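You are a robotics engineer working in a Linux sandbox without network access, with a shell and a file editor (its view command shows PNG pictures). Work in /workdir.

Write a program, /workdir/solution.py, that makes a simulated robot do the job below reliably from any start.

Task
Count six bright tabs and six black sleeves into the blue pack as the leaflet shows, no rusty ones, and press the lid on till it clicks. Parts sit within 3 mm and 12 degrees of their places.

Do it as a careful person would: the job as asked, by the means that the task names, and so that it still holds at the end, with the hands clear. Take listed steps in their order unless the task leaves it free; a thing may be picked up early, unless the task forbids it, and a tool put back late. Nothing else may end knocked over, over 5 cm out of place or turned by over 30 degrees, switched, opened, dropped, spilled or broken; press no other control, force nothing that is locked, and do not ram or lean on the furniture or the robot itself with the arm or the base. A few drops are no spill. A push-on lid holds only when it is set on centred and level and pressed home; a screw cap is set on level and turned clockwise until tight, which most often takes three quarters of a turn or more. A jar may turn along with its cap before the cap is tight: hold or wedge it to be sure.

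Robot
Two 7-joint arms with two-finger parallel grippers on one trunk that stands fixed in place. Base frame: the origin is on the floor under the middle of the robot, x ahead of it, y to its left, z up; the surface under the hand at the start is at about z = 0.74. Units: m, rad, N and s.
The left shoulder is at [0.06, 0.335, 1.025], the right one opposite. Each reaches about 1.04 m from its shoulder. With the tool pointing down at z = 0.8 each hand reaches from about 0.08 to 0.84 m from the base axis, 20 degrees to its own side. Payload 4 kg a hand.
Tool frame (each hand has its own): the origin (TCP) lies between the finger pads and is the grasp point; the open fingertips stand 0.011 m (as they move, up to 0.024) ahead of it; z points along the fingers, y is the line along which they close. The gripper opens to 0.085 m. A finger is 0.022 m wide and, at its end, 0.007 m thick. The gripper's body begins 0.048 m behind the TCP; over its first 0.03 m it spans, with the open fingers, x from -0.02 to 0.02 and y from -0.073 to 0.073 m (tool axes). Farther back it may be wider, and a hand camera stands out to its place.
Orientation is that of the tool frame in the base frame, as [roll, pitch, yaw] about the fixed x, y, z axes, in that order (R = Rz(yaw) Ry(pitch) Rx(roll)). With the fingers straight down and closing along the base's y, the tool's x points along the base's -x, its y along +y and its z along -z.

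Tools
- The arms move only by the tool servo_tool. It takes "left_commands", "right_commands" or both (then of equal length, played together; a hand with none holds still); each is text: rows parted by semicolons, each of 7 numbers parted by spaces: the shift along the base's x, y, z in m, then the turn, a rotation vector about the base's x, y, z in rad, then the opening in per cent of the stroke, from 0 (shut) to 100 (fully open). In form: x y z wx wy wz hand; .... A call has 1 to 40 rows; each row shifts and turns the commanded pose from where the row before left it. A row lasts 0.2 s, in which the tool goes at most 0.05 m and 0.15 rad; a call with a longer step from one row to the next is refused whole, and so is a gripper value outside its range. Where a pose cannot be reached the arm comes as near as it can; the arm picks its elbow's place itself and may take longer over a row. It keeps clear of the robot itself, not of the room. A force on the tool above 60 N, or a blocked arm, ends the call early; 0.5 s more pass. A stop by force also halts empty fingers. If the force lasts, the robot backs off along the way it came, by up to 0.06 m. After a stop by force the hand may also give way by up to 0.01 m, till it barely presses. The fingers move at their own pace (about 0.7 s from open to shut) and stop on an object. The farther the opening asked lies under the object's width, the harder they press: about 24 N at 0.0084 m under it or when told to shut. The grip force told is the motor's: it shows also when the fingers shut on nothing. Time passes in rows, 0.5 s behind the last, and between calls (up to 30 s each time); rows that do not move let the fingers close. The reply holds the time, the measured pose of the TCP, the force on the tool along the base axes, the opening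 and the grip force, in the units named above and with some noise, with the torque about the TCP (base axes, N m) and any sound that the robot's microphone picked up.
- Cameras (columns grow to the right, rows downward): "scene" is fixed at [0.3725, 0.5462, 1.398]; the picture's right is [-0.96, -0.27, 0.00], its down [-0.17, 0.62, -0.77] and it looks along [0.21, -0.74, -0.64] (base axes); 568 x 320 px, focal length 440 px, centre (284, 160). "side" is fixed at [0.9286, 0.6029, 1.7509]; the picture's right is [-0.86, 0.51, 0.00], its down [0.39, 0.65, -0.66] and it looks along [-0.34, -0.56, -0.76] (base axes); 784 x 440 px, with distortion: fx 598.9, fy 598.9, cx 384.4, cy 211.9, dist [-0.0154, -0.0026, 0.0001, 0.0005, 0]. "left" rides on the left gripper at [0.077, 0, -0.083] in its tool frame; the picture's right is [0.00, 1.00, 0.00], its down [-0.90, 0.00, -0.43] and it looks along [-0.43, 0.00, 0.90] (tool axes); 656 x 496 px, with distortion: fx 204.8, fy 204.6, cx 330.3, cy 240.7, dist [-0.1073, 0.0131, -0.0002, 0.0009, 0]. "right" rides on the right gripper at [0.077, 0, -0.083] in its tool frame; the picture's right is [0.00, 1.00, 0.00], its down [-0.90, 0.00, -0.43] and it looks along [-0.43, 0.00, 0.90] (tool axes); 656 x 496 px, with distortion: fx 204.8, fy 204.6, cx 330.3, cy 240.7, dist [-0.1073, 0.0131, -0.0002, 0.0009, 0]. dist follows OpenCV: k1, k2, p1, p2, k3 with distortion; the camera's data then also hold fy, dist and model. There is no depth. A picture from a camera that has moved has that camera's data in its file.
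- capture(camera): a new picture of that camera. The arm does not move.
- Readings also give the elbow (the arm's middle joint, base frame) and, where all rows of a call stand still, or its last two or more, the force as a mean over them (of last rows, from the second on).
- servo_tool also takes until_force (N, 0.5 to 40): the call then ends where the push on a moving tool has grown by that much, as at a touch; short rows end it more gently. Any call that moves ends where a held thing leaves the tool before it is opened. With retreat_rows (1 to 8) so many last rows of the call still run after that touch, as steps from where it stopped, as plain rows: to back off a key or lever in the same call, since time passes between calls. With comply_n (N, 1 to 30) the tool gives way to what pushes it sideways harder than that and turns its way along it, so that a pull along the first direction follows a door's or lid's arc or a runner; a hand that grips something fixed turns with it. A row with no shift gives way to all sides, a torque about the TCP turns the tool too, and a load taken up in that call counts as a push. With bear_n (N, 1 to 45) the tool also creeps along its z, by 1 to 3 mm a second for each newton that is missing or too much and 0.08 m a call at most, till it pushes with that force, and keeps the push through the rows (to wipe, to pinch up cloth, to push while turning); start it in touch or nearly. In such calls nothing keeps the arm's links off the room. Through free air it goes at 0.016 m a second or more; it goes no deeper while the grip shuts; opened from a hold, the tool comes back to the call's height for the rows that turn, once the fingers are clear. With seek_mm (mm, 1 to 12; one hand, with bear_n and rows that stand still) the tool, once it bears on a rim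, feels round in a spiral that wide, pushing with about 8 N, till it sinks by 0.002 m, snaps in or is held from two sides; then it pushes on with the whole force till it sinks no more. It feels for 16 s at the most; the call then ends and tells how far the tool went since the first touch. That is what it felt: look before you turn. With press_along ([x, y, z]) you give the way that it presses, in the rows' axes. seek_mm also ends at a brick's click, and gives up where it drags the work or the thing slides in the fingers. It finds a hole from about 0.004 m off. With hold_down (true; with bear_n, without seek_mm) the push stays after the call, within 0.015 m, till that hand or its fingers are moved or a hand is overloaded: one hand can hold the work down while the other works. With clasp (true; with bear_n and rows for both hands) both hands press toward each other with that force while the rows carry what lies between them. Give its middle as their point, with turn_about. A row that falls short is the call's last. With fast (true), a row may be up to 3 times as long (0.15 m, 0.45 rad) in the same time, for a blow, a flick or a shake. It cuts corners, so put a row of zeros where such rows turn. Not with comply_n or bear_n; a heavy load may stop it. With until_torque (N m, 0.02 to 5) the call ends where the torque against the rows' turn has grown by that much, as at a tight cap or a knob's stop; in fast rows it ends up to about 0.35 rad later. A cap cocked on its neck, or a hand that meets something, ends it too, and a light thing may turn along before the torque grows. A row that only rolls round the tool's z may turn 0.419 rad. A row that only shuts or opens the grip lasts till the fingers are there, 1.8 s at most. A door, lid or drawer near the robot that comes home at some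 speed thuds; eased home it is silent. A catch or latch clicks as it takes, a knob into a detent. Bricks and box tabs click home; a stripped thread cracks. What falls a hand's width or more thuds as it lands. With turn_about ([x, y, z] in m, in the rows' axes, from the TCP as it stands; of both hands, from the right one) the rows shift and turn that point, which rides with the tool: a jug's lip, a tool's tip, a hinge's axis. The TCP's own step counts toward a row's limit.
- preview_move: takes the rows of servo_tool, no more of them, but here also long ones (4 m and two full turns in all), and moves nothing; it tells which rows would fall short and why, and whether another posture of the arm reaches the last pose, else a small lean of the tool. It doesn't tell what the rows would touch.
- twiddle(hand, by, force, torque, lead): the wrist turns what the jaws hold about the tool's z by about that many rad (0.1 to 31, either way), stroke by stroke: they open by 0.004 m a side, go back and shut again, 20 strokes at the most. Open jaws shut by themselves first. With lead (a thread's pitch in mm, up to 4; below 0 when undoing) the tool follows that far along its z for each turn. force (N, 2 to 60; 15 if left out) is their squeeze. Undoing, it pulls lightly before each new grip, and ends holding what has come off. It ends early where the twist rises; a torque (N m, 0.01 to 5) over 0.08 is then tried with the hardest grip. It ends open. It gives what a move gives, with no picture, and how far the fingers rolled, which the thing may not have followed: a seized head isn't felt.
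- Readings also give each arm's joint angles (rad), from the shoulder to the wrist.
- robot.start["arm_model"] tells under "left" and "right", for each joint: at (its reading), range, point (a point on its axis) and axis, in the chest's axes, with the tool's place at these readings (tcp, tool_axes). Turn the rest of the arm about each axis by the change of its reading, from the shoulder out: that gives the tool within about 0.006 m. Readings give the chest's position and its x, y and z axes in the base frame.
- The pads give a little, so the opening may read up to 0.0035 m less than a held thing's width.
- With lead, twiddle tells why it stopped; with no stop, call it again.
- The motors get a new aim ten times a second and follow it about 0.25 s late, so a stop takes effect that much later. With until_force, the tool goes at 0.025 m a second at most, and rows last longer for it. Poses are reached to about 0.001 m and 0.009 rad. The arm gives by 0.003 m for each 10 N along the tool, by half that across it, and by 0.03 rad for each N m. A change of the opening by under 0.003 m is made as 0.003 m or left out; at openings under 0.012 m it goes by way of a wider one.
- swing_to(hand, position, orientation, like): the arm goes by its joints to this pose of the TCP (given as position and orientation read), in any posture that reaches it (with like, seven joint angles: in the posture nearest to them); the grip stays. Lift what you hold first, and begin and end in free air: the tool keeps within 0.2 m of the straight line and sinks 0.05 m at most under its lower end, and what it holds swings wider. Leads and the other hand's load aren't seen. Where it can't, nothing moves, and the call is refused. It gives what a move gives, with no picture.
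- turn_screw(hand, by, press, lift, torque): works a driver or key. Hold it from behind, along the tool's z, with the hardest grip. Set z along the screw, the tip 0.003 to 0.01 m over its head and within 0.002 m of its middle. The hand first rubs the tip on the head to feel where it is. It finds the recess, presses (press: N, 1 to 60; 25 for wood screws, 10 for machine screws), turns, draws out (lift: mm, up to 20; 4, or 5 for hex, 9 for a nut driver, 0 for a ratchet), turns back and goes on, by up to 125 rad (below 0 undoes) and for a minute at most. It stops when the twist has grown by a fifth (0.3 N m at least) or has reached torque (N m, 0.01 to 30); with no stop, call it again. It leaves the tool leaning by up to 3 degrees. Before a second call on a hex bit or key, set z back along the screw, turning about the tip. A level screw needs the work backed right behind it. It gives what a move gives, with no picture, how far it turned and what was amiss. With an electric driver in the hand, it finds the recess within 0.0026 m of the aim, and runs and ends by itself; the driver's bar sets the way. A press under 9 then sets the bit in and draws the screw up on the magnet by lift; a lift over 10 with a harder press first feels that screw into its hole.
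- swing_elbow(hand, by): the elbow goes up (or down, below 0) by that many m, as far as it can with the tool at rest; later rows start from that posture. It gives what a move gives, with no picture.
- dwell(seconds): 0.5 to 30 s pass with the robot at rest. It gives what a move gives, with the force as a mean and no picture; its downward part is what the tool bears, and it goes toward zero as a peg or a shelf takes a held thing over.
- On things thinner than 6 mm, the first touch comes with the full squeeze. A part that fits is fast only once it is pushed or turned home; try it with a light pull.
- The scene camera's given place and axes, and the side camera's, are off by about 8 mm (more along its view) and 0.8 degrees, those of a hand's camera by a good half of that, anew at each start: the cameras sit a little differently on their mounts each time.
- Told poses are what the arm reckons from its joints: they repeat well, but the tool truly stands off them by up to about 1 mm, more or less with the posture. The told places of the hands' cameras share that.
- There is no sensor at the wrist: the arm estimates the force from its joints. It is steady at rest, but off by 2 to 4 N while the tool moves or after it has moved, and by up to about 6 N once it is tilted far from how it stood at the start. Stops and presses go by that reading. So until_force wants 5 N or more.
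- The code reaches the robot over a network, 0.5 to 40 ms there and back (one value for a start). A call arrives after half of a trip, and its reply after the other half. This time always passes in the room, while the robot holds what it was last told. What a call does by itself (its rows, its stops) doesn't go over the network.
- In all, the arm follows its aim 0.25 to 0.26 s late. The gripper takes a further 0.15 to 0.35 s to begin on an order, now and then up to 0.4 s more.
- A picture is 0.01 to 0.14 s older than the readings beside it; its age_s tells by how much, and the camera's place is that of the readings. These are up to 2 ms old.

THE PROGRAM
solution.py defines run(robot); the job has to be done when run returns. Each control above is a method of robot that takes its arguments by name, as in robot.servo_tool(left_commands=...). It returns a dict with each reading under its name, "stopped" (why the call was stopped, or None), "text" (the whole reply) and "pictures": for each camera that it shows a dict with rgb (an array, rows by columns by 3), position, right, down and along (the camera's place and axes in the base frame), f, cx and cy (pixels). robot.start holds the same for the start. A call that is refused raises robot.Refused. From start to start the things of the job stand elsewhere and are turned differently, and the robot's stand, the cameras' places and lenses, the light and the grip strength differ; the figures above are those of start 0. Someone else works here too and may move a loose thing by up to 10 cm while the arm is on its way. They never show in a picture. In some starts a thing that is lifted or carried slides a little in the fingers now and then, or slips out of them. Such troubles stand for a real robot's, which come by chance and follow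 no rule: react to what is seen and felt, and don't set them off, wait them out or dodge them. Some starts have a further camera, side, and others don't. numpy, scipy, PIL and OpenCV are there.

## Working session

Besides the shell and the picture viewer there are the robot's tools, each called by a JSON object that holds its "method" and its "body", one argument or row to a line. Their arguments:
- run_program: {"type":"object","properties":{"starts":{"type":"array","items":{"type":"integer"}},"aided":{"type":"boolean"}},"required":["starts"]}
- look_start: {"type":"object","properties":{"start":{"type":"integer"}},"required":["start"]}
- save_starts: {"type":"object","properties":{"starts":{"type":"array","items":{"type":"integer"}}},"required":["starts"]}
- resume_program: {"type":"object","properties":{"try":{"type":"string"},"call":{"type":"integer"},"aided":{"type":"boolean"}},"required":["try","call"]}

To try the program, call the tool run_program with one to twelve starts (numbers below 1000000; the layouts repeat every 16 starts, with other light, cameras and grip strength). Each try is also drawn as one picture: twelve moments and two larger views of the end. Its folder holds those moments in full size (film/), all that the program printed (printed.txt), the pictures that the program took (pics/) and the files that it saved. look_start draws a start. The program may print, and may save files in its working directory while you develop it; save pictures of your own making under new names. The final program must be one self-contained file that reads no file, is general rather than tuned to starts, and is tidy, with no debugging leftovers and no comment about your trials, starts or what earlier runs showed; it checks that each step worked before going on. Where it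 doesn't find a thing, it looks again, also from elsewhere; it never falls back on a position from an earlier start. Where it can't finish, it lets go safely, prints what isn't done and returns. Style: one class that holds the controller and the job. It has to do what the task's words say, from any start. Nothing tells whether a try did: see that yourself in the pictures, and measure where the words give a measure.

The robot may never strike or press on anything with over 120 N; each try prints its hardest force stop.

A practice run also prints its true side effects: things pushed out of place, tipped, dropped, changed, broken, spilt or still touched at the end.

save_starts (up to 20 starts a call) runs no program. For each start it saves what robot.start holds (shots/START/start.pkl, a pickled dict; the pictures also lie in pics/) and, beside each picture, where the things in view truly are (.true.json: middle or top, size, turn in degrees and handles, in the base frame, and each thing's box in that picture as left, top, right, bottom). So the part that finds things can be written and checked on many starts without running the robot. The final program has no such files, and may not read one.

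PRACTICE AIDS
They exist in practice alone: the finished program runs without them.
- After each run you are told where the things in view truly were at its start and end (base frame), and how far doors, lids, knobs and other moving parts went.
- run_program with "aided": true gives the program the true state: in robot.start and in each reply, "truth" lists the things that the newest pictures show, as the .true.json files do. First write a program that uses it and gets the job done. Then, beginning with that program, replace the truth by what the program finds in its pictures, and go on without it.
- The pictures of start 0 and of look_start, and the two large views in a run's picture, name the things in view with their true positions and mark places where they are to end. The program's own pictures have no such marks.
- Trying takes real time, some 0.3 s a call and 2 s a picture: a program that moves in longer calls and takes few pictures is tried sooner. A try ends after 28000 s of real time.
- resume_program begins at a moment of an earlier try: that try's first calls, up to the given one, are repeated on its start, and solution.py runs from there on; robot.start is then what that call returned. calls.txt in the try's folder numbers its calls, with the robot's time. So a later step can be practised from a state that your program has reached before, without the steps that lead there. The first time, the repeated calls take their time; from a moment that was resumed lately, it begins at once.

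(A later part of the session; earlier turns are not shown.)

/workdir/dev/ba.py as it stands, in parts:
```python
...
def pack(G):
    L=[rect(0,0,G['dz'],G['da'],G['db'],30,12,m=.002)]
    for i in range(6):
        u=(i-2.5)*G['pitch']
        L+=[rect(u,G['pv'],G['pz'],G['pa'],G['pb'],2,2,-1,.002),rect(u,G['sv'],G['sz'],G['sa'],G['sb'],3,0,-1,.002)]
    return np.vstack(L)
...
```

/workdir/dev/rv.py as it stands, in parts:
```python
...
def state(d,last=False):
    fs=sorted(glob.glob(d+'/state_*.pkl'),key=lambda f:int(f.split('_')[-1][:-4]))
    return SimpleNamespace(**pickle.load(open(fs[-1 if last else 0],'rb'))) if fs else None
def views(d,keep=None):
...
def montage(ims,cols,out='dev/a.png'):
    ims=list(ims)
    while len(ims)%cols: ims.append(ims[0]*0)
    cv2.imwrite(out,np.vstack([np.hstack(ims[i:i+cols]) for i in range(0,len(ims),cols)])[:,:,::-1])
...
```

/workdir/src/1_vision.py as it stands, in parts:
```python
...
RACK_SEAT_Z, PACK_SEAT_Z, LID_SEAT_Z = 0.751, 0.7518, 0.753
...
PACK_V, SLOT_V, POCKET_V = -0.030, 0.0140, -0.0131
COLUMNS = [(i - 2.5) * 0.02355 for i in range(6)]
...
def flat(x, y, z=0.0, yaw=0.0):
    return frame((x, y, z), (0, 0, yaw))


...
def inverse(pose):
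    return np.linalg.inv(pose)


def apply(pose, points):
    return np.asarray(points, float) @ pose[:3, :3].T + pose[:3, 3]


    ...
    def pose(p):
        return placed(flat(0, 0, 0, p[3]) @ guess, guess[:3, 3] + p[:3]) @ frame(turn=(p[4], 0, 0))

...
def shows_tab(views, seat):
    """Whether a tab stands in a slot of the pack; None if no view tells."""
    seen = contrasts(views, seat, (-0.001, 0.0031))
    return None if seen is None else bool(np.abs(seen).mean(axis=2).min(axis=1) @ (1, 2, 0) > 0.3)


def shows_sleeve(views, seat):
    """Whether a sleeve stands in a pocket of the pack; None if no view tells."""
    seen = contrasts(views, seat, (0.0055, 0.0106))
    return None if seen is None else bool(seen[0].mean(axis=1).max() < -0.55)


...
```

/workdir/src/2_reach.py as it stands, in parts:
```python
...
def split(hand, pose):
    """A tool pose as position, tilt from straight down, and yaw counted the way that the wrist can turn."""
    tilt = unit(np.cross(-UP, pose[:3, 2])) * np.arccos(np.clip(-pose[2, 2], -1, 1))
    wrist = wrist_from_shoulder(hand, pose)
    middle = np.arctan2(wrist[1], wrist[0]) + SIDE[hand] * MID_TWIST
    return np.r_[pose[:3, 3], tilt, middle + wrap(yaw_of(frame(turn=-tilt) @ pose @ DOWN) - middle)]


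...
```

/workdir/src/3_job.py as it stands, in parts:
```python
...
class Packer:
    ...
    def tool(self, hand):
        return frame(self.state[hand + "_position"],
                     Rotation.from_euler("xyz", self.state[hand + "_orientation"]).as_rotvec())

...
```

```bash
cd /workdir && sed -n 318,392p src/1_vision.py; cat dev/wrap.py dev/rec.py
```

```text
        return None

    def misfit(p):
        correction = frame(p[:3], p[3:6])
        terms = [(apply(inverse(correction), tips) - tips - shift) / (0.0001, 0.0001, 0.0004), p[3:6] / 0.01]
        for told, seen in sightings:
            error = inverse(told @ correction) @ board @ flat(p[6], p[7], 0, p[8]) @ seen
            terms += [(apply(error, tips * 1.5) - tips * 1.5) / 0.0004, turn_of(error) / 0.0015]
        return np.concatenate(terms)

    p = least_squares(misfit, np.r_[-shift, np.zeros(6)], x_scale=0.001, loss="soft_l1", f_scale=1.5).x
    if np.median(np.abs(misfit(p))) > 1.5:
        return None
    return frame(p[:3], p[3:6]), board @ flat(p[6], p[7], 0, p[8])


def tilted(p):
    """A small shift and turn about a point at the height of the racks."""
    return frame(p[:3] + UP * RACK_Z, p[3:6]) @ frame(-UP * RACK_Z)


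LYING = frame(turn=(0, np.pi / 2, 0)) @ flat(0, 0, 0, np.pi / 2)


def oval_tube(radius, squash):
    """The vertices of a sleeve along z; squash is the oval's ellipticity as a vector of twice its angle."""
    angles = np.linspace(0, 2 * np.pi, 24, endpoint=False)
    ring = np.stack([np.cos(angles), np.sin(angles)], axis=1)
    ring = ring @ [[radius + squash[0], squash[1]], [squash[1], radius - squash[0]]]
    return np.concatenate([np.c_[ring, np.full(len(ring), s * SLEEVE_HALF[2])] for s in (-1, 1)])


def fit_standing(views, board, middle):
    """Fits a sleeve that stands near a point, maybe in a hole; its x lies along the oval."""
    floor = -np.inf, -np.inf, floor_height(apply(inverse(board), middle) + 0.007 * CORNERS).min() - 0.001
    p, share = fit(views, lambda p: np.maximum(oval_tube(p[3], p[4:]) + p[:3], floor), np.r_[middle, 0.0045, 0, 0],
                   [0.005, 0.005, 0.0005, 0.0002, 0.0005, 0.0005], (10, 7, 5, 3, 2, 1.5), outline=40, channel="light")
    return SimpleNamespace(pose=flat(p[0], p[1], middle[2], np.arctan2(p[5], p[4]) / 2), half=SLEEVE_HALF, share=share)


def fit_lying(views, guess, play=1e-5):
    """Fits a sleeve that lies near a pose, at any heading; with play, it may also rest higher up and slope."""
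    def pose(p):
        return placed(flat(0, 0, 0, p[3]) @ guess, guess[:3, 3] + p[:3]) @ frame(turn=(p[4], 0, 0))

    fits = [fit(views, lambda p: apply(pose(p), oval_tube(0.0044, (p[5], 0))), (0, 0, 0, turn, 0, 0),
                [0.005, 0.005, play, 0.5, 70 * play, 0.0005], (7, 5, 3, 2, 2), outline=40, channel="light")
            for turn in np.arange(-2, 3) * np.pi / 5]
    p, share = max(fits, key=lambda found: found[1])
    return SimpleNamespace(pose=facing(pose(p), guess[:3, 2]), half=SLEEVE_HALF, share=share)


def upright(thing):
    return thing.pose[2, 2] > 0.98


def fit_sleeve(views, board, place):
    """The sleeve, standing or lying, that best explains the views near a place in the board's frame.

    A lying sleeve is taken to have toppled away from the board.
    """
    middle = apply(board, place)
    views = [view for view in views if in_sight(view, project(view, middle[None]))[0]]
    views = sorted(views, key=lambda view: np.linalg.norm(view.pose[:3, 3] - middle))[:4]
    floors = list(np.unique(floor_height(place + 0.007 * CORNERS)))
    holes = [RACK_SEAT_Z] if floors[0] >= RACK_Z else []
    fits = [fit_standing(views, board, np.r_[middle[:2], z + SLEEVE_HALF[2]]) for z in floors + holes]
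    outward = place[:2] - np.clip(place[:2], np.subtract(0.03, BOARD_HALF), np.subtract(BOARD_HALF, 0.03))
    lying = [board @ flat(*place[:2], z + SLEEVE_HALF[1], np.arctan2(outward[1], outward[0])) @ LYING for z in floors]
    if max(found.share for found in fits) < 0.85:
        fits += [fit_lying(views, guess) for guess in lying]
    if max(found.share for found in fits) < 0.7:
        fits += [fit_lying(views, guess, play=0.004) for guess in lying]
    return max(fits, key=lambda found: found.share)



import pickle as _pk, time as _time
np.set_printoptions(precision=2, suppress=True, linewidth=220)
def LOG(*a):
    print(*a, file=open('log.txt', 'a'))
class Rec:
    def __init__(s, r):
        s.r, s.start, s.Refused, s.n, s.truth = r, r.start, r.Refused, 0, r.start.get('truth')
        s.f = open('rec.pkl', 'wb'); s.save('start', {}, r.start)
    def save(s, name, kw, o):
        o = dict(o)
        if o.get('pictures'):
            o['pictures'] = {c: {**p, 'rgb': cv2.imencode('.png', p['rgb'], [cv2.IMWRITE_PNG_COMPRESSION, 1])[1]} for c, p in o['pictures'].items()}
        _pk.dump((name, kw, o), s.f); s.f.flush()
    def __getattr__(s, name):
        def call(**kw):
            s.n += 1
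            try: o = getattr(s.r, name)(**kw)
            except s.Refused as e:
                LOG(f'  #{s.n} {name} REFUSED', e); s.save(name, kw, {'refused': str(e)}); raise
            s.save(name, kw, o)
            if o.get('truth'): s.truth = o['truth']
            h = kw.get('hand') or kw.get('camera') or ('left' if 'left_commands' in kw else 'right')
            if 'time_s' in o:
                extra = {k: v for k, v in o.items() if not k.startswith(('left', 'right', 'chest', 'stopped')) and k not in ('stopped', 'text', 'time_s', 'pictures', 'truth')}
                LOG(f'  #{s.n} {name[:5]} {h[0]} t={o["time_s"]}', o[h + '_position'], 'F', o.get(h + '_mean force', o[h + '_force']), 'gap', o[h + '_finger_gap'], o[h + '_grasp_force'],
                    {k: v for k, v in kw.items() if 'comm' not in k and name == 'servo_tool'} or '', (o['stopped'] or '').replace('the force on the tool changed by as much as was asked','FORCE').split('; the commanded')[0], extra or '')
            else: LOG(f'  #{s.n} {name} {h}', o['text'][:200] if name != 'capture' else '')
            return o
        return call
import pickle,cv2
def records(d):
    f=open(d+'/rec.pkl','rb'); out=[]
    while True:
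        try: out.append(pickle.load(f))
        except EOFError: return out
def decode(o):
    o=dict(o)
    if o.get('pictures'): o['pictures']={c:{**p,'rgb':cv2.imdecode(p['rgb'],1)} for c,p in o['pictures'].items()}
    return o
```

```bash
cd /workdir && sed -n 1,330p src/3_job.py
```

```text
# Stops for pictures over a hand's half of the board: distance from the middle, v, z and the wrist's twist.
SURVEY = [(0.0, -0.03, 0.9, 0.15), (0.0, 0.1, 0.9, 0.15), (0.2, 0.1, 0.9, 0.3), (0.2, -0.03, 0.9, 0.3),
          (0.21, -0.045, 0.82, 0.15), (0.135, -0.045, 0.82, 0.15), (0.035, -0.045, 0.82, 0.15)]
BACKWARD_LOOK = [(0.09, -0.03, 0.82, 3.6)]
WIDER_SURVEY = [(0.3, 0.1, 0.88, 1.0), (0.3, -0.05, 0.9, 4.6), (0.25, -0.2, 0.92, 2.4), (0.05, -0.15, 0.92, 3.0),
                (0.08, 0.08, 0.88, 1.8)]

# Offsets along and across the pack at which a part that catches is tried.
FEELING = np.array([(0, 0), (1, 0), (-1, 0), (0, 1), (0, -1), (2, 0), (-2, 0), (0, 2), (0, -2), (1, 1), (-1, -1),
                    (1, -1), (-1, 1), (3, 0), (-3, 0), (4, 0), (-4, 0)]) * 0.0015
MOST_STEPS, MOST_SETBACKS = 70, 16


class Packer:
    """The controller of both arms, and the job. A step that doesn't work out raises RuntimeError."""

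    def __init__(self, robot):
        self.robot, self.state = robot, robot.start
        self.gap = dict.fromkeys(SIDE, OPEN)
        self.working = None    # the hand that is out over the table
        self.carrying = None   # the plan for the thing that it holds
        self.failed = []       # tool poses that didn't work out
        self.sounds = ""
        self.correction, self.camera = {}, {}
        self.board = self.pack = self.lid = self.fallen_tab = self.first_stock = None
        self.tabs, self.sleeves = [], []
        self.slots, self.pockets = [False] * len(COLUMNS), [False] * len(COLUMNS)
        self.closed = False

    # Moving and sensing

    def tool(self, hand):
        return frame(self.state[hand + "_position"],
                     Rotation.from_euler("xyz", self.state[hand + "_orientation"]).as_rotvec())

    def fail(self, pose, trouble):
        """Gives up a step, noting the tool's pose so that another is preferred next time."""
        self.failed.append(pose)
        raise RuntimeError(trouble)

    def play(self, hand, rows, **limits):
        """Plays rows of shifts and turns; tells why they were stopped, if they were."""
        for first in range(0, len(rows), 40):
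            text = ";".join(" ".join(f"{value:.6f}" for value in (*row, 100 * self.gap[hand] / OPEN))
                            for row in rows[first:first + 40])
            self.state = self.robot.servo_tool(**{hand + "_commands": text}, **limits)
            self.sounds += str(self.state.get("heard", ""))
            if self.state["stopped"]:
                break
        return self.state["stopped"]

    def move(self, hand, *targets, step=0.035):
        """Goes through some poses, and makes sure of arriving at the last."""
        for _ in range(3):
            stopped = self.play(hand, rows_along(route(hand, [self.tool(hand), *targets], step)))
            if stopped and self.carrying and not self.holds(hand):
                raise RuntimeError("a part slipped from the fingers")
            if stopped:
                self.fail(targets[-1], f"the {hand} arm was stopped on its way")
            miss = inverse(targets[-1]) @ self.tool(hand)
            if np.linalg.norm(miss[:3, 3]) < 0.003 and np.linalg.norm(turn_of(miss)) < 0.025:
                return
            targets = targets[-1:]
        self.fail(targets[-1], f"the {hand} arm fell short")

    def travel(self, hand, target):
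        """Goes up, across above everything on the table, and down to a pose; the other arm makes room first."""
        if self.working not in (None, hand):
            self.park(self.working)
        self.working = hand
        level = max([DECK_Z + 0.018] + [top_of(thing) for thing in self.loose_things()]) + 0.05
        above = [raised(pose, max(level - pose[2, 3], 0)) for pose in (self.tool(hand), target)]
        boxes, fixed = hand_boxes(self.gap[hand]), fixtures(self.board)
        room = [clearance(pose, boxes, fixed) for pose in route(hand, above, 0.035)]
        if min(room) < min(room[0], room[-1], 0):
            above[1:1] = [placed(pose, np.array([0.55, SIDE[hand] * 0.15, 0.9])) for pose in above]
        self.move(hand, *above, target)

    def park(self, hand):
        """Brings an arm to rest in front of its shoulder, with its elbow up."""
        rest = flat(0.40, SIDE[hand] * 0.27, 1.0, SIDE[hand] * np.pi / 2) @ DOWN
        if self.working == hand:
            self.travel(hand, rest)
            self.working = None
        if np.abs(np.subtract(self.state[hand + "_joint angles"], ELBOW_UP)).max() > 0.5:
            self.state = self.robot.swing_to(hand=hand, position=rest[:3, 3].tolist(), like=ELBOW_UP,
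                                             orientation=Rotation.from_matrix(rest[:3, :3]).as_euler("xyz").tolist())

    def line_up(self, hand, target):
        """Moves to a pose, then trims the fingertips' place by the arm's smallest steps."""
        self.move(hand, target, step=0.01)
        for _ in range(3):
            miss = np.round(apply(target, (0, 0, 0.035)) - apply(self.tool(hand), (0, 0, 0.035)), 3)[:2]
            if not miss.any():
                break
            self.play(hand, [np.r_[miss, np.zeros(4)], STILL])

    def lower(self, hand, target, beyond=0.0, step=0.0015):
        """Goes straight down to a pose's height, or beyond, till it touches; gives the height that is left."""
        depth = self.tool(hand)[2, 3] - target[2, 3] + beyond
        count = max(int(np.ceil(depth / step)), 1)
        self.play(hand, [(0, 0, -depth / count, 0, 0, 0)] * count + [STILL], until_force=6)
        return self.tool(hand)[2, 3] - target[2, 3]

    def lift(self, hand, height):
        self.move(hand, raised(self.tool(hand), height), step=0.006)

    def grip(self, hand, gap):
        self.gap[hand] = gap
        self.play(hand, [STILL] * 3)

    def holds(self, hand):
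        return self.state[hand + "_grasp_force"] > 3 and self.state[hand + "_finger_gap"] > 0.0004

    def look(self, hand):
        view = make_view(self.robot.capture(camera=hand)["pictures"][hand])
        view.mount = inverse(self.tool(hand)) @ view.told
        view.gap = self.state[hand + "_finger_gap"]
        return self.corrected(hand, view) if hand in self.correction else view

    def corrected(self, hand, view):
        view.pose = view.told @ self.correction[hand]
        hide_fingers(view, view.mount @ self.correction[hand], view.gap)
        return view

    def look_from(self, hand, pose, gap):
        self.gap[hand] = gap
        self.travel(hand, pose)
        return self.look(hand)

    def tour(self, hand, stops):
        side = SIDE[hand]
        poses = [self.board @ flat(-side * u, v, z, np.pi / 2 + side * twist) @ DOWN for u, v, z, twist in stops]
        return [self.look_from(hand, within_reach(hand, pose), OPEN) for pose in poses]

    def look_down_on(self, thing, preferred):
        """A close view from right above a thing, with the preferred hand if it can; None if neither can."""
        effort, options = self.judge(None, OPEN), []
        for hand, yaw, lean, z in product(SIDE, ALL_ROUND, (-0.2, -0.33), (0.797, 0.812)):
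            pose = aimed((0, 0, z), yaw, lean, gap=OPEN)
            pose[:2, 3] += (thing.pose[:3, 3] - apply(pose, self.camera[hand]))[:2]
            options.append((effort(hand, pose) + 2 * (hand != preferred) + 100 * z, hand, pose))
        cost, hand, pose = min(options, key=lambda option: option[0])
        return self.look_from(hand, pose, OPEN) if cost < np.inf else None

    # Finding things

    def find_board(self):
        """Finds the board roughly in the first pictures, else from above with each hand."""
        spots = [spot_board(make_view(picture)) for picture in self.robot.start["pictures"].values()]
        score, self.board = max(spots, key=lambda spot: spot[0])
        for hand in ("right", "left"):
            self.park(hand)
        for hand, x in product(SIDE, (0.45, 0.6)):
            if score < 0.6:
                above = flat(x, SIDE[hand] * 0.15, 1.0, SIDE[hand] * 0.3) @ DOWN
                spots.append(spot_board(self.look_from(hand, above, OPEN)))
                score, self.board = max(spots, key=lambda spot: spot[0])
        score, self.board = spot_board(self.tour("left", SURVEY[:1])[0])
        if score < 0.4:
            raise RuntimeError("the work board wasn't found")

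    def calibrate_camera(self, hand):
        """Finds how a hand's camera sits and where exactly the board is; gives the views taken for that."""
        views = []
        for stops in (SURVEY + BACKWARD_LOOK, WIDER_SURVEY):
            views += self.tour(hand, stops)
            mount = frame(np.mean([view.mount[:3, 3] for view in views], axis=0),
                          np.mean([turn_of(view.mount) for view in views], axis=0))
            result = calibrate(views, mount, views[0].gap, self.board)
            if result:
                self.correction[hand], self.board = result
                self.camera[hand] = (mount @ self.correction[hand])[:3, 3]
                self.pack = self.board @ flat(0, PACK_V)
                return [self.corrected(hand, view) for view in views]
        raise RuntimeError(f"the {hand} camera doesn't make out the work board")

    def take_stock(self):
        """Looks over the whole work place, and again from elsewhere while something is missing."""
        if not self.correction:
            self.find_board()
        hands, views = sorted(SIDE, key=lambda hand: hand != self.working), []
        for hand in hands:
            views += self.tour(hand, SURVEY) if hand in self.correction else self.calibrate_camera(hand)
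        views = registered(views, self.board)
        self.count(views)
        self.lid, sleeves = None, self.sleeves
        for hand in (*reversed(hands), None):
            self.look_for_lid(views)
            found = [self.lid, self.list_sleeves(views, sleeves), self.list_tabs(views)]
            if all(found) or not hand:
                break
            views += registered(self.tour(hand, WIDER_SURVEY), self.board)
        if not self.first_stock:
            self.first_stock = SimpleNamespace(views=views, things=deepcopy(self.loose_things()))

    def count(self, views):
        """Corrects the tally of the pack's slots and pockets as far as some views show them."""
        if self.filled():
            return
        for column in range(len(COLUMNS)):
            tab = shows_tab(views, self.seat(column, SLOT_V, TAB_HALF))
            self.slots[column] = self.slots[column] if tab is None else tab
            self.pockets[column] &= shows_sleeve(views, self.seat(column, POCKET_V, SLEEVE_HALF)) is not False

    def list_tabs(self, views):
        """Finds the tabs that aren't packed; tells whether there are enough bright ones."""
        self.tabs, self.fallen_tab = find_tabs(views, self.board), None
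        missing = self.slots.count(False) - sum(not tab.rusty for tab in self.tabs)
        if missing > 0 and self.first_stock:
            known = self.first_stock.things + self.loose_things()
            self.fallen_tab = find_fallen_tab(views, self.first_stock.views, self.board, known)
        return missing <= 0 or bool(self.fallen_tab)

    def list_sleeves(self, views, earlier):
        """Finds the sleeves that aren't packed; tells whether there are enough."""
        self.sleeves = find_sleeves([without_things(view, self.packed_things()) for view in views], self.board)
        for sleeve in self.sleeves:
            sleeve.awkward = not upright(sleeve)
            same = [other for other in earlier if not upright(other) and distance(other.pose, sleeve.pose) < 0.11]
            if same and not upright(sleeve):
                sleeve.pose = facing(sleeve.pose, same[0].pose[:3, 2])
        return len(self.sleeves) >= self.pockets.count(False)

    def look_for_lid(self, views):
        """Looks closely at the places where the lid may be, till it is found; adds to the views."""
        for guess in guess_lid(views, self.board) + [self.lid_seat()]:
            if not self.lid:
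                hand = "left" if guess[1, 3] > 0 else "right"
                u, v, _ = np.minimum(apply(inverse(self.board), guess[:3, 3]), (0.33, 0.1, 1))
                close = self.tour(hand, [(-SIDE[hand] * u, v, 0.86, 0.4), (-SIDE[hand] * u, v, 0.84, 1.6)])
                self.lid = find_lid(close, guess, self.board)
                views += registered(close, self.board)

    def find_pack(self, view):
        """Corrects the pack's pose, which has some play in its nest, from a close view."""
        seen = sight(view, self.pack, PACK_EDGES)
        if seen is None:
            raise RuntimeError("the pack isn't seen in its nest")
        self.pack = seen

    def refit(self, sleeve, view):
        """Corrects a sleeve's place from a close view; gives the sleeve as that view alone shows it."""
        if upright(sleeve):
            seen = fit_standing([view], self.board, sleeve.pose[:3, 3])
        else:
            seen = fit_lying([view], sleeve.pose)
        if seen.share < 0.5 or distance(seen.pose, sleeve.pose) > 0.009:
            self.fail(self.tool(self.working), "a sleeve isn't where it was")
        position = np.r_[seen.pose[:2, 3], sleeve.pose[2, 3]]
        sleeve.pose = placed(sleeve.pose if upright(sleeve) else seen.pose, position)
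        return seen

    # Planning

    def filled(self):
        return all(self.slots + self.pockets)

    def seat(self, column, v, half):
        return self.pack @ flat(COLUMNS[column], v, PACK_SEAT_Z + half[2])

    def lid_seat(self):
        return self.pack @ flat(0, 0, LID_SEAT_Z + LID_HALF[2])

    def column_of(self, pose):
        return np.argmin(np.abs(np.subtract(COLUMNS, (inverse(self.pack) @ pose)[0, 3])))

    def next_seat(self, thing, row, v):
        """The empty place of a row for a thing, both ways round: on the thing's side, from the middle outward."""
        side = np.sign((inverse(self.pack) @ thing.pose)[0, 3])
        empty = sorted(np.flatnonzero(np.logical_not(row)), key=lambda i: (COLUMNS[i] * side < 0, abs(COLUMNS[i])))
        seats = [self.seat(column, v, thing.half) for column in empty]
        free = [seat for seat in seats if clearance(seat, own_box(thing), self.loose_things(but=thing)) > 0]
        return turned(free[:1], 2)

    def packed_things(self):
        return [SimpleNamespace(pose=self.seat(column, v, half), half=half)
                for row, v, half in ((self.slots, SLOT_V, TAB_HALF), (self.pockets, POCKET_V, SLEEVE_HALF))
                for column in np.flatnonzero(row)]

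    def loose_things(self, but=None):
        things = *self.packed_things(), *self.tabs, *self.sleeves, self.lid, self.fallen_tab
        return [thing for thing in things if thing and thing is not but]

    def free_spots(self, thing, z, rows=(-0.15, -0.195)):
        """Poses at a height, in front of the board unless rows of v are given, where a thing has room."""
        spots = [self.board @ flat(u, v, z) for u in np.arange(-4, 5) * 0.05 for v in rows]
        return [spot for spot in spots if clearance(spot, own_box(thing), self.loose_things(but=thing)) > 0.03
                and all(strain(hand, spot @ aimed((0, 0, 0), -np.pi / 2)) < np.inf for hand in SIDE)]

    def judge(self, thing, gap):
        """A function that rates a hand's pose at work on a thing: infinite if out of reach or in collision."""
        boxes, fixed, loose = hand_boxes(gap), fixtures(self.board), self.loose_things(but=thing)

        def effort(hand, pose):
            awkward = strain(hand, pose)
            if awkward == np.inf or clearance(pose, boxes, fixed) < 0.0005:
                return np.inf
            room = clearance(pose, boxes, loose)
            lean = np.linalg.norm(pose[:2, 2]) + 2 * abs(pose[2, 1])
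            failures = sum(distance(pose, other) < 0.05 and np.abs(pose - other).max() < 0.14 for other in self.failed)
            return awkward + 3 * lean + 5 * np.exp(-room / 0.003) + failures ** 2 if room > 0.0015 else np.inf

        return effort

    def plan(self, thing, ways_to_hold, goals):
        """The easiest hand and hold for taking a thing to one of some goals; None if there is no way."""
        holds, gap = ways_to_hold
        effort, best = self.judge(thing, gap), None
        picks = [(effort(hand, thing.pose @ hold) + 0.2 * (hand != self.working)
                  + np.linalg.norm(apply(hold, (0, 0, tip_depth(gap)))) / thing.half.max(), hand, hold)
                 for hand in SIDE for hold in holds]
        for first, hand, hold in sorted(picks, key=lambda pick: pick[0]):
            if first >= (best.first + 0.5 if best else np.inf):
                break
            for goal in goals:
                turn = abs(split(hand, goal @ hold)[6] - split(hand, thing.pose @ hold)[6])
                cost = first + effort(hand, goal @ hold) + 0.15 * turn
                if cost < (best.cost if best else np.inf):
                    best = SimpleNamespace(thing=thing, hand=hand, hold=hold, gap=gap, goal=goal,
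                                           first=first, cost=cost)
        return best

    def easiest(self, ways):
        return min(filter(None, ways), key=lambda way: way.cost + 2 * (way.hand != self.working), default=None)

    def plan_aside(self, thing):
        """A way to take the lid or a sleeve to a free spot, a lying sleeve so that it stands or can be stood up."""
```

```bash
cd /workdir && sed -n 330,650p src/3_job.py
```

```text
        """A way to take the lid or a sleeve to a free spot, a lying sleeve so that it stands or can be stood up."""
        if thing is self.lid:
            spots = self.free_spots(thing, TABLE_Z + LID_HALF[2], (-0.175, -0.22))
            return self.plan(thing, ANY_LID_GRASPS, turned(spots, 2))
        standing = turned(self.free_spots(thing, TABLE_Z + SLEEVE_HALF[2]), 12)
        way = self.plan(thing, STANDING_GRASPS if upright(thing) else RAISING_GRASPS, standing)
        if way or upright(thing):
            return way
        holds, gap = RAISING_GRASPS
        effort = self.judge(thing, gap)
        lying = sorted((spot @ LYING for spot in turned(self.free_spots(thing, TABLE_Z + SLEEVE_HALF[1]), 12)),
                       key=lambda spot: min(effort(hand, spot @ hold) for hand in SIDE for hold in holds))[:12]
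        return self.plan(thing, LYING_GRASPS, lying) or self.plan(thing, WIDE_GRASPS, lying)

    def plan_tipping(self, tab):
        """A way to pinch a tab that stands on edge or leans, and to tip it over near the board's front edge."""
        closing = tab.pose[:3, 1 if abs(tab.pose[2, 1]) < 0.75 else 0]
        level = inverse(tab.pose) @ flat(*tab.pose[:3, 3], np.arctan2(-closing[0], closing[1]))
        holds = [level @ hold for hold in grasps(np.arange(-4, 6) * 0.0015, [0], shifts=np.arange(-3, 4) * 0.004)]
        spots = self.free_spots(tab, BOARD_Z + top_of(tab) - tab.pose[2, 3] + 0.007, [-0.085])
        tipped = [spot @ flat(0, 0, 0, np.pi / 2) @ frame(turn=(roll, 0, 0)) @ inverse(level)
                  for spot in turned(spots, 2) for roll in (-0.35, 0.35)]
        ways = (self.plan(tab, ([hold for hold in holds if bite(hold) > share], 0.018), tipped)
                for share in (0.55, 0.3, 0.1))
        return next(filter(None, ways), None)

    def handy_overhangs(self, tab):
        """The poses over an edge from which a flat tab could be packed, each with its cost, the easiest first."""
        (hold, _), gap = OVERHANG_GRASPS
        effort, seats = self.judge(tab, gap), self.next_seat(tab, self.slots, SLOT_V)
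        packing = {hand: min((effort(hand, seat @ hold) for seat in seats), default=np.inf) for hand in SIDE}
        rated = [(min(effort(hand, goal @ hold) + packing[hand] for hand in SIDE) + 30 * distance(goal, tab.pose), goal)
                 for goal in overhangs(self.board, tab)]
        return sorted((pair for pair in rated if pair[0] < np.inf), key=lambda pair: pair[0])

    def plan_slide(self, tab):
        """A way to slide a flat tab to an edge, by a point where it is turned; None if no sampled one is free."""
        effort, things = self.judge(tab, 0), fixtures(self.board) + self.loose_things(but=tab)

        def free(hand, hold, pose):
            lying = pose @ inverse(hold)
            return (floor_height(apply(inverse(self.board) @ lying, 0.003 * CORNERS)).min() > lying[2, 3] - 0.001
                    and clearance(lying, own_box(tab), things) > -0.0015 and effort(hand, pose) < np.inf)

        starts = [(hand, hold) for hand in SIDE for hold in SLIDING_HOLDS if effort(hand, tab.pose @ hold) < np.inf]
        ends, random, ways = self.handy_overhangs(tab), np.random.default_rng(len(self.failed)), []
        for _ in range(4000 if starts and ends else 0):
            hand, hold = starts[random.integers(len(starts))]
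            cost, goal = ends[int(len(ends) * random.random() ** 3)]
            turning = tab.pose[:3, 3] + self.board[:3, :2] @ random.normal(0, (0.03, 0.1)) * random.random()
            corners = tab.pose, placed(tab.pose, turning), placed(goal, turning), goal @ frame((0, 0, -0.006)), goal
            if len(ways) < 40 and all(free(hand, hold, corner @ hold) for corner in corners[1:]):
                poses = route(hand, [corner @ hold for corner in corners], 0.005)
                if all(free(hand, hold, pose) for pose in poses[2:]):
                    cost += max(effort(hand, pose) for pose in poses) + 0.05 * len(poses) + 300 * np.hypot(*hold[::2, 3])
                    ways.append(SimpleNamespace(thing=tab, hand=hand, poses=poses, goal=goal, cost=cost))
        return self.easiest(ways)

    # Handling

    def hover(self, way, height):
        """Brings the open hand above a thing, in the planned hold, and looks."""
        return self.look_from(way.hand, raised(way.thing.pose @ way.hold, height), way.gap)

    def approach(self, hand, target, gap):
        """Lines the hand up just above a pose, with its fingers at an opening."""
        self.gap[hand] = gap
        if hand != self.working or np.abs(target - self.tool(hand)).max() > 0.05:
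            self.travel(hand, raised(target, 0.03))
        if abs(self.state[hand + "_finger_gap"] - gap) > 0.002:
            self.grip(hand, gap)
        self.line_up(hand, raised(target, 0.02))

    def pick(self, way):
        hand, target = way.hand, way.thing.pose @ way.hold
        self.approach(hand, target, way.gap)
        if self.lower(hand, target, step=0.003) > 0.002:
            self.fail(target, "the fingers met something on their way down")
        self.carrying = way
        self.grip(hand, max(2 * way.thing.half[1] - 0.008, 0))
        if not self.holds(hand):
            self.fail(target, "the fingers found nothing to hold")

    def pick_sleeve(self, way):
        before = raised(way.thing.pose @ way.hold @ frame((0, 0, -0.025)), 0.015)
        self.refit(way.thing, self.look_from(way.hand, before, way.gap + 0.015))
        self.pick(way)

    def pick_lid(self, way):
        views = [self.hover(way, height) for height in (0.07, 0.035)]
        seen = find_lid(views, self.lid.pose, self.board)
        if not seen or distance(seen.pose, self.lid.pose) > 0.008:
            self.fail(self.tool(way.hand), "the lid isn't where it was")
        self.lid.pose = seen.pose
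        self.pick(way)

    def release(self):
        way, self.carrying = self.carrying, None
        self.grip(way.hand, max(way.gap, 0.014))
        self.lift(way.hand, 0.035)

    def set_down(self, way):
        """Carries the held thing to a free spot; the longer it is, the more its height there may be off."""
        target, play = way.goal @ way.hold, 0.08 * way.thing.half.max()
        self.lift(way.hand, 0.02)
        self.travel(way.hand, raised(target, 0.025))
        if self.lower(way.hand, target, beyond=play, step=0.002) > 0.005 + play:
            self.fail(target, "something is in the way at the free spot")
        self.release()
        way.thing.pose, way.thing.awkward, way.thing.level = way.goal, way.goal[2, 2] < 0.5, True

    def insert(self, way, depth):
        """Carries the held thing to the pack and lowers it into its place, feeling for that if it catches."""
        hand, place = way.hand, inverse(self.pack) @ way.goal
        self.lift(hand, 0.02)
        self.find_pack(self.look_from(hand, raised(way.goal @ way.hold, depth + 0.02), self.gap[hand]))
        for offset in FEELING:
            target = self.pack @ flat(*offset) @ place @ way.hold
            self.line_up(hand, raised(target, depth + 0.008))
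            if not self.holds(hand):
                raise RuntimeError("a part slipped from the fingers")
            if self.lower(hand, target, beyond=0.003) < depth - 0.0033:
                self.release()
                return
            self.lift(hand, 0.008)
        self.fail(target, "a part doesn't go into its place")

    def pack_part(self, way, row):
        """Puts the held tab or sleeve into the pack, and looks whether it stands there."""
        self.insert(way, DECK_Z - PACK_SEAT_Z)
        column, side = self.column_of(way.goal), SIDE[way.hand]
        before = self.pack @ flat(COLUMNS[column] + side * 0.025, -0.025, 0.82, np.pi / 2 + side * 0.4) @ DOWN
        view = self.look_from(way.hand, within_reach(way.hand, before), 0.05)
        self.find_pack(view)
        shows, v = (shows_tab, SLOT_V) if row is self.slots else (shows_sleeve, POCKET_V)
        row[column] = bool(shows([view], self.seat(column, v, way.thing.half)))
        if not row[column]:
            raise RuntimeError("a part isn't seen in its place")
        self.count([view])

    def move_aside(self, things):
        """Takes the first of some sleeves or lids that can be reached to a free spot; tells whether one could."""
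        way = next(filter(None, map(self.plan_aside, things)), None)
        if way:
            if way.thing is self.lid:
                self.pick_lid(way)
            else:
                self.pick_sleeve(way)
            self.set_down(way)
        return bool(way)

    def make_room(self, things, trouble):
        """Moves the nearest sleeve or the lid away from some things that the hands can't get at."""
        def room(other):
            return clearance(other.pose, own_box(other), things)

        others = [other for other in (*self.sleeves, self.lid) if other and all(other is not t for t in things)]
        if not self.move_aside(sorted((other for other in others if room(other) < 0.07), key=room)):
            raise RuntimeError(trouble)

    def slide(self, way):
        """Drags a flat tab along under the shut fingertips, which lag a little behind their aim."""
        hand, start, end = way.hand, way.poses[0], way.poses[-1]
        self.approach(hand, start, 0)
        if self.lower(hand, start, beyond=0.002, step=0.002) > 0.003:
            self.fail(start, "the fingers met something on their way down")
        if self.play(hand, [STILL] * 3 + rows_along(way.poses), bear_n=8):
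            self.fail(start, "the fallen tab doesn't slide")
        self.play(hand, [np.r_[(end - self.tool(hand))[:2, 3], np.zeros(4)], STILL], bear_n=8)
        self.lift(hand, 0.035)
        way.thing.pose = way.goal

    def let_go(self):
        """Puts back what the working hand holds, lifts it clear and brings it to rest."""
        way = self.carrying
        if way and self.holds(way.hand):
            origin = way.thing.pose @ way.hold
            if distance(origin, self.tool(way.hand)) > 0.005:
                self.travel(way.hand, raised(origin, 0.03))
                self.line_up(way.hand, raised(origin, 0.02))
                self.lower(way.hand, origin)
        if way:
            self.release()
        if self.working:
            self.park(self.working)

    # The job

    def pack_tab(self):
        bright = [tab for tab in self.tabs if not tab.rusty]
        way = self.easiest(self.plan(tab, TAB_GRASPS, self.next_seat(tab, self.slots, SLOT_V)) for tab in bright)
        if not way:
            self.make_room([self.fallen_tab] if self.fallen_tab else bright, "no bright tab was found within reach")
            return
        tab = way.thing
        board = sight(self.hover(way, 0.025), self.board, RACK_EDGES)
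        if board is None:
            self.fail(self.tool(way.hand), "the rack isn't where it was")
        tab.pose = board @ inverse(self.board) @ tab.pose
        self.pick(way)
        self.tabs = [other for other in self.tabs if other is not tab]
        self.pack_part(way, self.slots)

    def rescue_tab(self):
        """Takes a fallen tab one step on: to lie flat, to overhang an edge, into the pack; tells whether it could."""
        tab = self.fallen_tab
        view = abs(tab.pose[2, 1]) > 0.9 and self.look_down_on(tab, "left" if tab.pose[1, 3] > 0 else "right")
        seen = view and find_flat_tab(view, self.board, tab.pose[:3, 3])
        if seen:
            tab.pose = seen.pose
            if way := self.plan(tab, OVERHANG_GRASPS, self.next_seat(tab, self.slots, SLOT_V)):
                self.pick(way)
                self.fallen_tab = None
                self.pack_part(way, self.slots)
            elif way := self.plan_slide(tab):
                self.slide(way)
        elif way := self.plan_tipping(tab):
            self.pick(way)
            self.set_down(way)
            self.take_stock()
        return bool(way)

    def pack_sleeve(self):
        """Packs a standing sleeve whose oval is plain from above; else fetches an awkward one to a free spot."""
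        def way_in(sleeve):
            return self.plan(sleeve, SLEEVE_GRASPS, self.next_seat(sleeve, self.pockets, POCKET_V))

        sleeves = self.sleeves[:self.pockets.count(False)]
        way = self.easiest(way_in(sleeve) for sleeve in sleeves if not sleeve.awkward)
        if not way:
            if not self.move_aside(sorted(sleeves, key=upright, reverse=True)):
                self.make_room(sleeves, "no sleeve was found within reach")
            return
        sleeve = way.thing
        view = self.look_down_on(sleeve, way.hand)
        seen = view and self.refit(sleeve, view)
        if seen:
            sleeve.pose = seen.pose
        way = seen and seen.share > 0.88 and way_in(sleeve)
        if not way:
            sleeve.awkward = True
            return
        self.pick_sleeve(way)
        if self.state[way.hand + "_finger_gap"] > 2 * SLEEVE_HALF[1] + 0.00095:
            raise RuntimeError("a sleeve isn't held across its narrow side")
        self.sleeves = [other for other in self.sleeves if other is not sleeve]
        self.pack_part(way, self.pockets)

    def put_lid_on(self):
        if not self.lid:
            raise RuntimeError("the lid wasn't found")
        way = self.lid.level and self.plan(self.lid, LID_GRASPS, turned([self.lid_seat()], 2))
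        if way:
            self.pick_lid(way)
            self.sounds = ""
            self.insert(way, DECK_Z - LID_SEAT_Z)
            self.lid.pose = self.lid_seat()
            self.press_lid(way.hand)
        elif not self.move_aside([self.lid]):
            raise RuntimeError("the lid is out of reach")

    def press_lid(self, hand):
        """Feels with shut fingers whether the lid sits low, and presses on its middle till it clicks."""
        self.grip(hand, 0)
        top = within_reach(hand, self.lid_seat() @ aimed(UP * LID_HALF[2], np.pi / 2 * (1 + SIDE[hand])))
        self.move(hand, raised(top, 0.012))
        if self.lower(hand, top, beyond=0.004) > 0.004:
            raise RuntimeError("the lid sits too high to be pressed")
        for force in (15, 30, 45):
            self.play(hand, [STILL] * 10, bear_n=force, press_along=[0, 0, -1])
            if "snap" in self.sounds or "click" in self.sounds:
                self.closed = True
                break
        self.lift(hand, 0.05)
        if not self.closed:
            raise RuntimeError("the lid didn't click")

    def step(self):
        if self.fallen_tab and self.rescue_tab():
            return
        if not all(self.slots):
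            self.pack_tab()
        elif not all(self.pockets):
            self.pack_sleeve()
        else:
            self.put_lid_on()

    def attempt(self, *actions):
        """Does some actions in turn; tells whether they all worked out."""
        try:
            for action in actions:
                action()
        except (RuntimeError, self.robot.Refused) as trouble:
            print(f"Setback: {trouble}.")
            return False
        return True

    def work(self):
        """Packs step by step; after a setback it lets go and takes stock again."""
        worked, setbacks = False, 0
        for _ in range(MOST_STEPS):
            worked = self.attempt(self.step) if worked else self.attempt(self.let_go, self.take_stock)
            setbacks += not worked
            if self.closed or setbacks > MOST_SETBACKS:
                break
        if not any(self.attempt(self.let_go) for _ in range(3)):
            print("Not done: the hands aren't clear.")
        if self.closed:
            print("Done: six tabs and six sleeves are packed, and the lid clicked.")
        else:
            print(f"Not done: {self.slots.count(False)} tabs and {self.pockets.count(False)} sleeves are missing "
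                  "from the pack, and the lid isn't pressed on.")


def run(robot):
    Packer(robot).work()
```

```bash
cd /workdir && ls runs | tail -14; grep -v '^  #' runs/016_start39/log.txt | cut -c1-230 | head -120
```

```text
012_start1
012_start10
012_start2
012_start5
012_start6
012_start9
013_start5
014_start5
016_start36
016_start39
016_start40
016_start43
016_start44
016_start46
> let_go
> take_stock
> park right
> park left
> tour left
> tour left
> tour right
> park left
> look_for_lid
> tour right
= stock bRbbbbRb 000000000000 (235.1,-98.7,759.2,y104 s1.00) (-294.9,-38.0,750.5,y91 s1.00) (-209.0,-79.9,759.2,y50 s1.00) (-74.7,-122.3,744.0,y-90 L1.00 s0.99) (99.9,39.9,759.2,y59 s0.99) (149.1,117.7,750.5,y177 s0.97) lid (-20.1
> step
> pick right cost0.5 lean0/0 (166.9,-34.9,763.9,y0 s0.00)
= left 0.2
> pack_part right cost0.5 lean0/0 (166.9,-34.9,763.9,y0 s0.00)
> insert right cost0.5 lean0/0 (166.9,-34.9,763.9,y0 s0.00)
= left 0.3
!! step a part isn't seen in its place
> let_go
> park right
> take_stock
> tour left
> tour right
> park left
> look_for_lid
> tour right
= stock bRbbbRb 000100000000 (-74.5,-122.4,744.0,y-90 L1.00 s1.00) (235.1,-98.7,759.2,y106 s1.00) (-294.9,-38.0,750.5,y91 s1.00) (-209.1,-79.9,759.2,y47 s1.00) (100.2,39.9,759.2,y61 s1.00) (149.2,117.6,750.5,y176 s0.94) lid (-20.1
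> step
> pick right cost0.9 lean0/0 (202.6,-34.9,763.9,y-0 s0.00)
= left 0.2
> pack_part right cost0.9 lean0/0 (202.6,-34.9,763.9,y-0 s0.00)
> insert right cost0.9 lean0/0 (202.6,-34.9,763.9,y-0 s0.00)
= left 0.3
!! step a part isn't seen in its place
> let_go
> park right
> take_stock
> tour left
> tour right
> park left
> look_for_lid
> tour right
= stock bRbbRb 000110000000 (235.0,-98.7,759.2,y106 s1.00) (-294.9,-38.0,750.5,y87 s1.00) (-209.1,-79.9,759.2,y47 s1.00) (100.0,40.0,759.2,y60 s1.00) (-74.7,-122.3,744.0,y-90 L1.00 s0.99) (149.1,117.7,750.5,y-2 s0.96) lid (-20.1,8
> step
> pick right cost1.0 lean0/0 (220.8,15.4,763.8,y0 s0.00)
= left -0.2
> pack_part right cost1.0 lean0/0 (220.8,15.4,763.8,y0 s0.00)
> insert right cost1.0 lean0/0 (220.8,15.4,763.8,y0 s0.00)
= left 0.7
!! step a part isn't seen in its place
> let_go
> park right
> take_stock
> tour left
> tour right
> park left
> look_for_lid
> tour right
= stock bRbbR 000111000000 (235.0,-98.7,759.2,y105 s1.00) (-209.1,-79.9,759.2,y49 s1.00) (-294.8,-38.0,750.5,y86 s1.00) (100.0,39.9,759.2,y60 s1.00) (-74.7,-122.4,744.0,y-90 L1.00 s1.00) (149.1,117.7,750.5,y175 s0.96) lid (-20.2,8
> step
> pick right cost1.4 lean0/0 (-131.2,-34.6,763.9,y-0 s0.00)
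= left -0.3
> pack_part right cost1.4 lean0/0 (-131.2,-34.6,763.9,y-0 s0.00)
> insert right cost1.4 lean0/0 (-131.2,-34.6,763.9,y-0 s0.00)
= left 0.2
!! step a part isn't seen in its place
> let_go
> park right
> take_stock
> tour left
> tour right
> park left
> look_for_lid
> tour right
= stock bRbR 001111000000 (-74.1,-122.3,744.0,y-90 L1.00 s1.00) (235.1,-98.6,759.2,y107 s1.00) (-294.9,-38.0,750.5,y88 s1.00) (-208.9,-79.9,759.2,y48 s1.00) (100.1,40.0,759.2,y60 s1.00) (149.2,117.7,750.5,y3 s0.96) lid (-19.9,86.3
> step
> park right
> pick left cost1.7 lean0/0 (-239.6,-34.4,764.4,y-0 s0.00)
= left -0.0
> pack_part left cost1.7 lean0/0 (-239.6,-34.4,764.4,y-0 s0.00)
> insert left cost1.7 lean0/0 (-239.6,-34.4,764.4,y-0 s0.00)
= left 0.1
!! step a part isn't seen in its place
> let_go
> park left
> take_stock
> tour left
> tour right
> park left
> look_for_lid
> tour right
= stock RbR 011111000000 (235.0,-98.6,759.2,y110 s1.00) (-208.9,-79.9,759.2,y49 s1.00) (-294.8,-38.0,750.5,y87 s1.00) (100.2,40.0,759.2,y62 s1.00) (-74.1,-122.3,744.0,y-90 L1.00 s0.99) (149.4,117.8,750.5,y176 s0.95) lid (-20.2,86.
> step
> park right
> pick left cost1.8 lean0/0 (-185.5,15.7,764.3,y-0 s0.00)
= left -0.4
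> pack_part left cost1.8 lean0/0 (-185.5,15.7,764.3,y-0 s0.00)
> insert left cost1.8 lean0/0 (-185.5,15.7,764.3,y-0 s0.00)
= left 0.0
!! step a part isn't seen in its place
> let_go
> park left
> take_stock
> tour left
> tour right
> park left
> look_for_lid
> tour right
= stock RR 111111000000 (235.0,-98.6,759.2,y107 s1.00) (-294.9,-38.0,750.5,y86 s1.00) (100.1,40.0,759.2,y61 s1.00) (-73.6,-122.4,744.0,y-90 L1.00 s1.00) (-208.8,-79.8,759.2,y51 s0.97) (149.3,117.8,750.5,y176 s0.94) lid (-20.2,86.2
> step
> look_down_on (235.0,-98.6,759.2,y107 s1.00) right
> refit (235.0,-98.6,759.2,y107 s1.00)
= refit (235.1,-98.8,759.2,y106 s1.00) (234.3,-98.7,759,y104,t0)
> refit (235.1,-98.8,759.2,y106 s1.00)
= refit (234.6,-98.6,759.2,y97 s1.00) (234.3,-98.7,759,y104,t0)
> pick right cost2.0 lean0/0 (234.6,-98.6,759.2,y106 s1.00)
= left -0.2
> pack_part right cost2.0 lean0/0 (234.6,-98.6,759.2,y106 s1.00)
> insert right cost2.0 lean0/0 (234.6,-98.6,759.2,y106 s1.00)
= left 0.3
```

```bash
cd /workdir && cat > dev/t30.py <<'E'
exec(open('dev/rv.py').read())
d='runs/016_start39'
L=open(d+'/log.txt').read().split('\n')
ns=[]
for i,l in enumerate(L):
    if "isn't seen in its place" in l:
        ns.append(int(L[i-1].split()[0][1:]))
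print(ns)
V=views(d,ns); st=state(d)
ims=[]
for n in ns:
    v=V[n]; im=v.rgb.copy(); im[v.free<.5]//=2
    print(n,apply(inverse(st.pack),v.pose[:3,3])*1000,apply(inverse(st.pack),v.tool[:3,3])*1000,[shows_tab([v],st.pack@flat(u,SLOT_V,PACK_SEAT_Z+.013)) for u in COLUMNS],[shows_sleeve([v],st.pack@flat(u,POCKET_V,PACK_SEAT_Z+.0105)) for u in COLUMNS])
    ims.append(im[100:400,130:530])
montage(ims[:9],3)
E
python3 dev/t30.py
```

```text
[57, 107, 156, 205, 256, 307, 359, 410, 469, 544, 675, 888]
57 [-45.46 -99.37 904.41] [-13.17 -24.77 819.6 ] [None, None, None, None, None, None] [False, False, False, None, None, None]
107 [ -20.81 -100.24  905.15] [ 10.63 -25.5  820.4 ] [False, None, None, None, None, None] [False, False, False, False, None, None]
156 [  1.75 -99.41 904.34] [ 33.1  -24.47 819.3 ] [False, False, None, None, None, None] [False, False, False, False, False, None]
205 [ -67.58 -100.02  903.23] [-35.81 -25.2  818.2 ] [None, None, None, None, None, None] [False, False, None, None, None, None]
256 [ 21.64 -93.61 903.96] [-11.77 -24.84 820.  ] [None, None, None, None, None, True] [None, None, False, False, False, False]
307 [ -1.32 -94.   903.36] [-35.4  -25.02 819.9 ] [None, None, None, None, True, True] [False, False, False, False, False, False]
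359 [ -45.36 -100.79  904.13] [-14.13 -26.03 819.1 ] [None, None, None, None, None, None] [False, False, False, None, None, None]
410 [ -22.05 -100.48  903.63] [  9.62 -25.66 818.8 ] [True, None, None, None, None, None] [False, False, False, True, None, None]
469 [ 44.23 -94.89 903.71] [ 11.66 -24.75 820.3 ] [None, None, None, None, None, None] [None, None, None, True, True, False]
544 [ 21.1  -93.86 904.58] [-12.09 -25.33 820.1 ] [None, None, None, None, None, True] [None, True, True, True, True, False]
675 [-117.17 -100.67  904.72] [-85.28 -25.56 820.1 ] [None, None, None, None, None, None] [None, None, None, None, None, None]
888 [-117.79 -100.83  904.34] [-86.12 -26.22 819.4 ] [None, None, None, None, None, None] [None, None, None, None, None, None]
```

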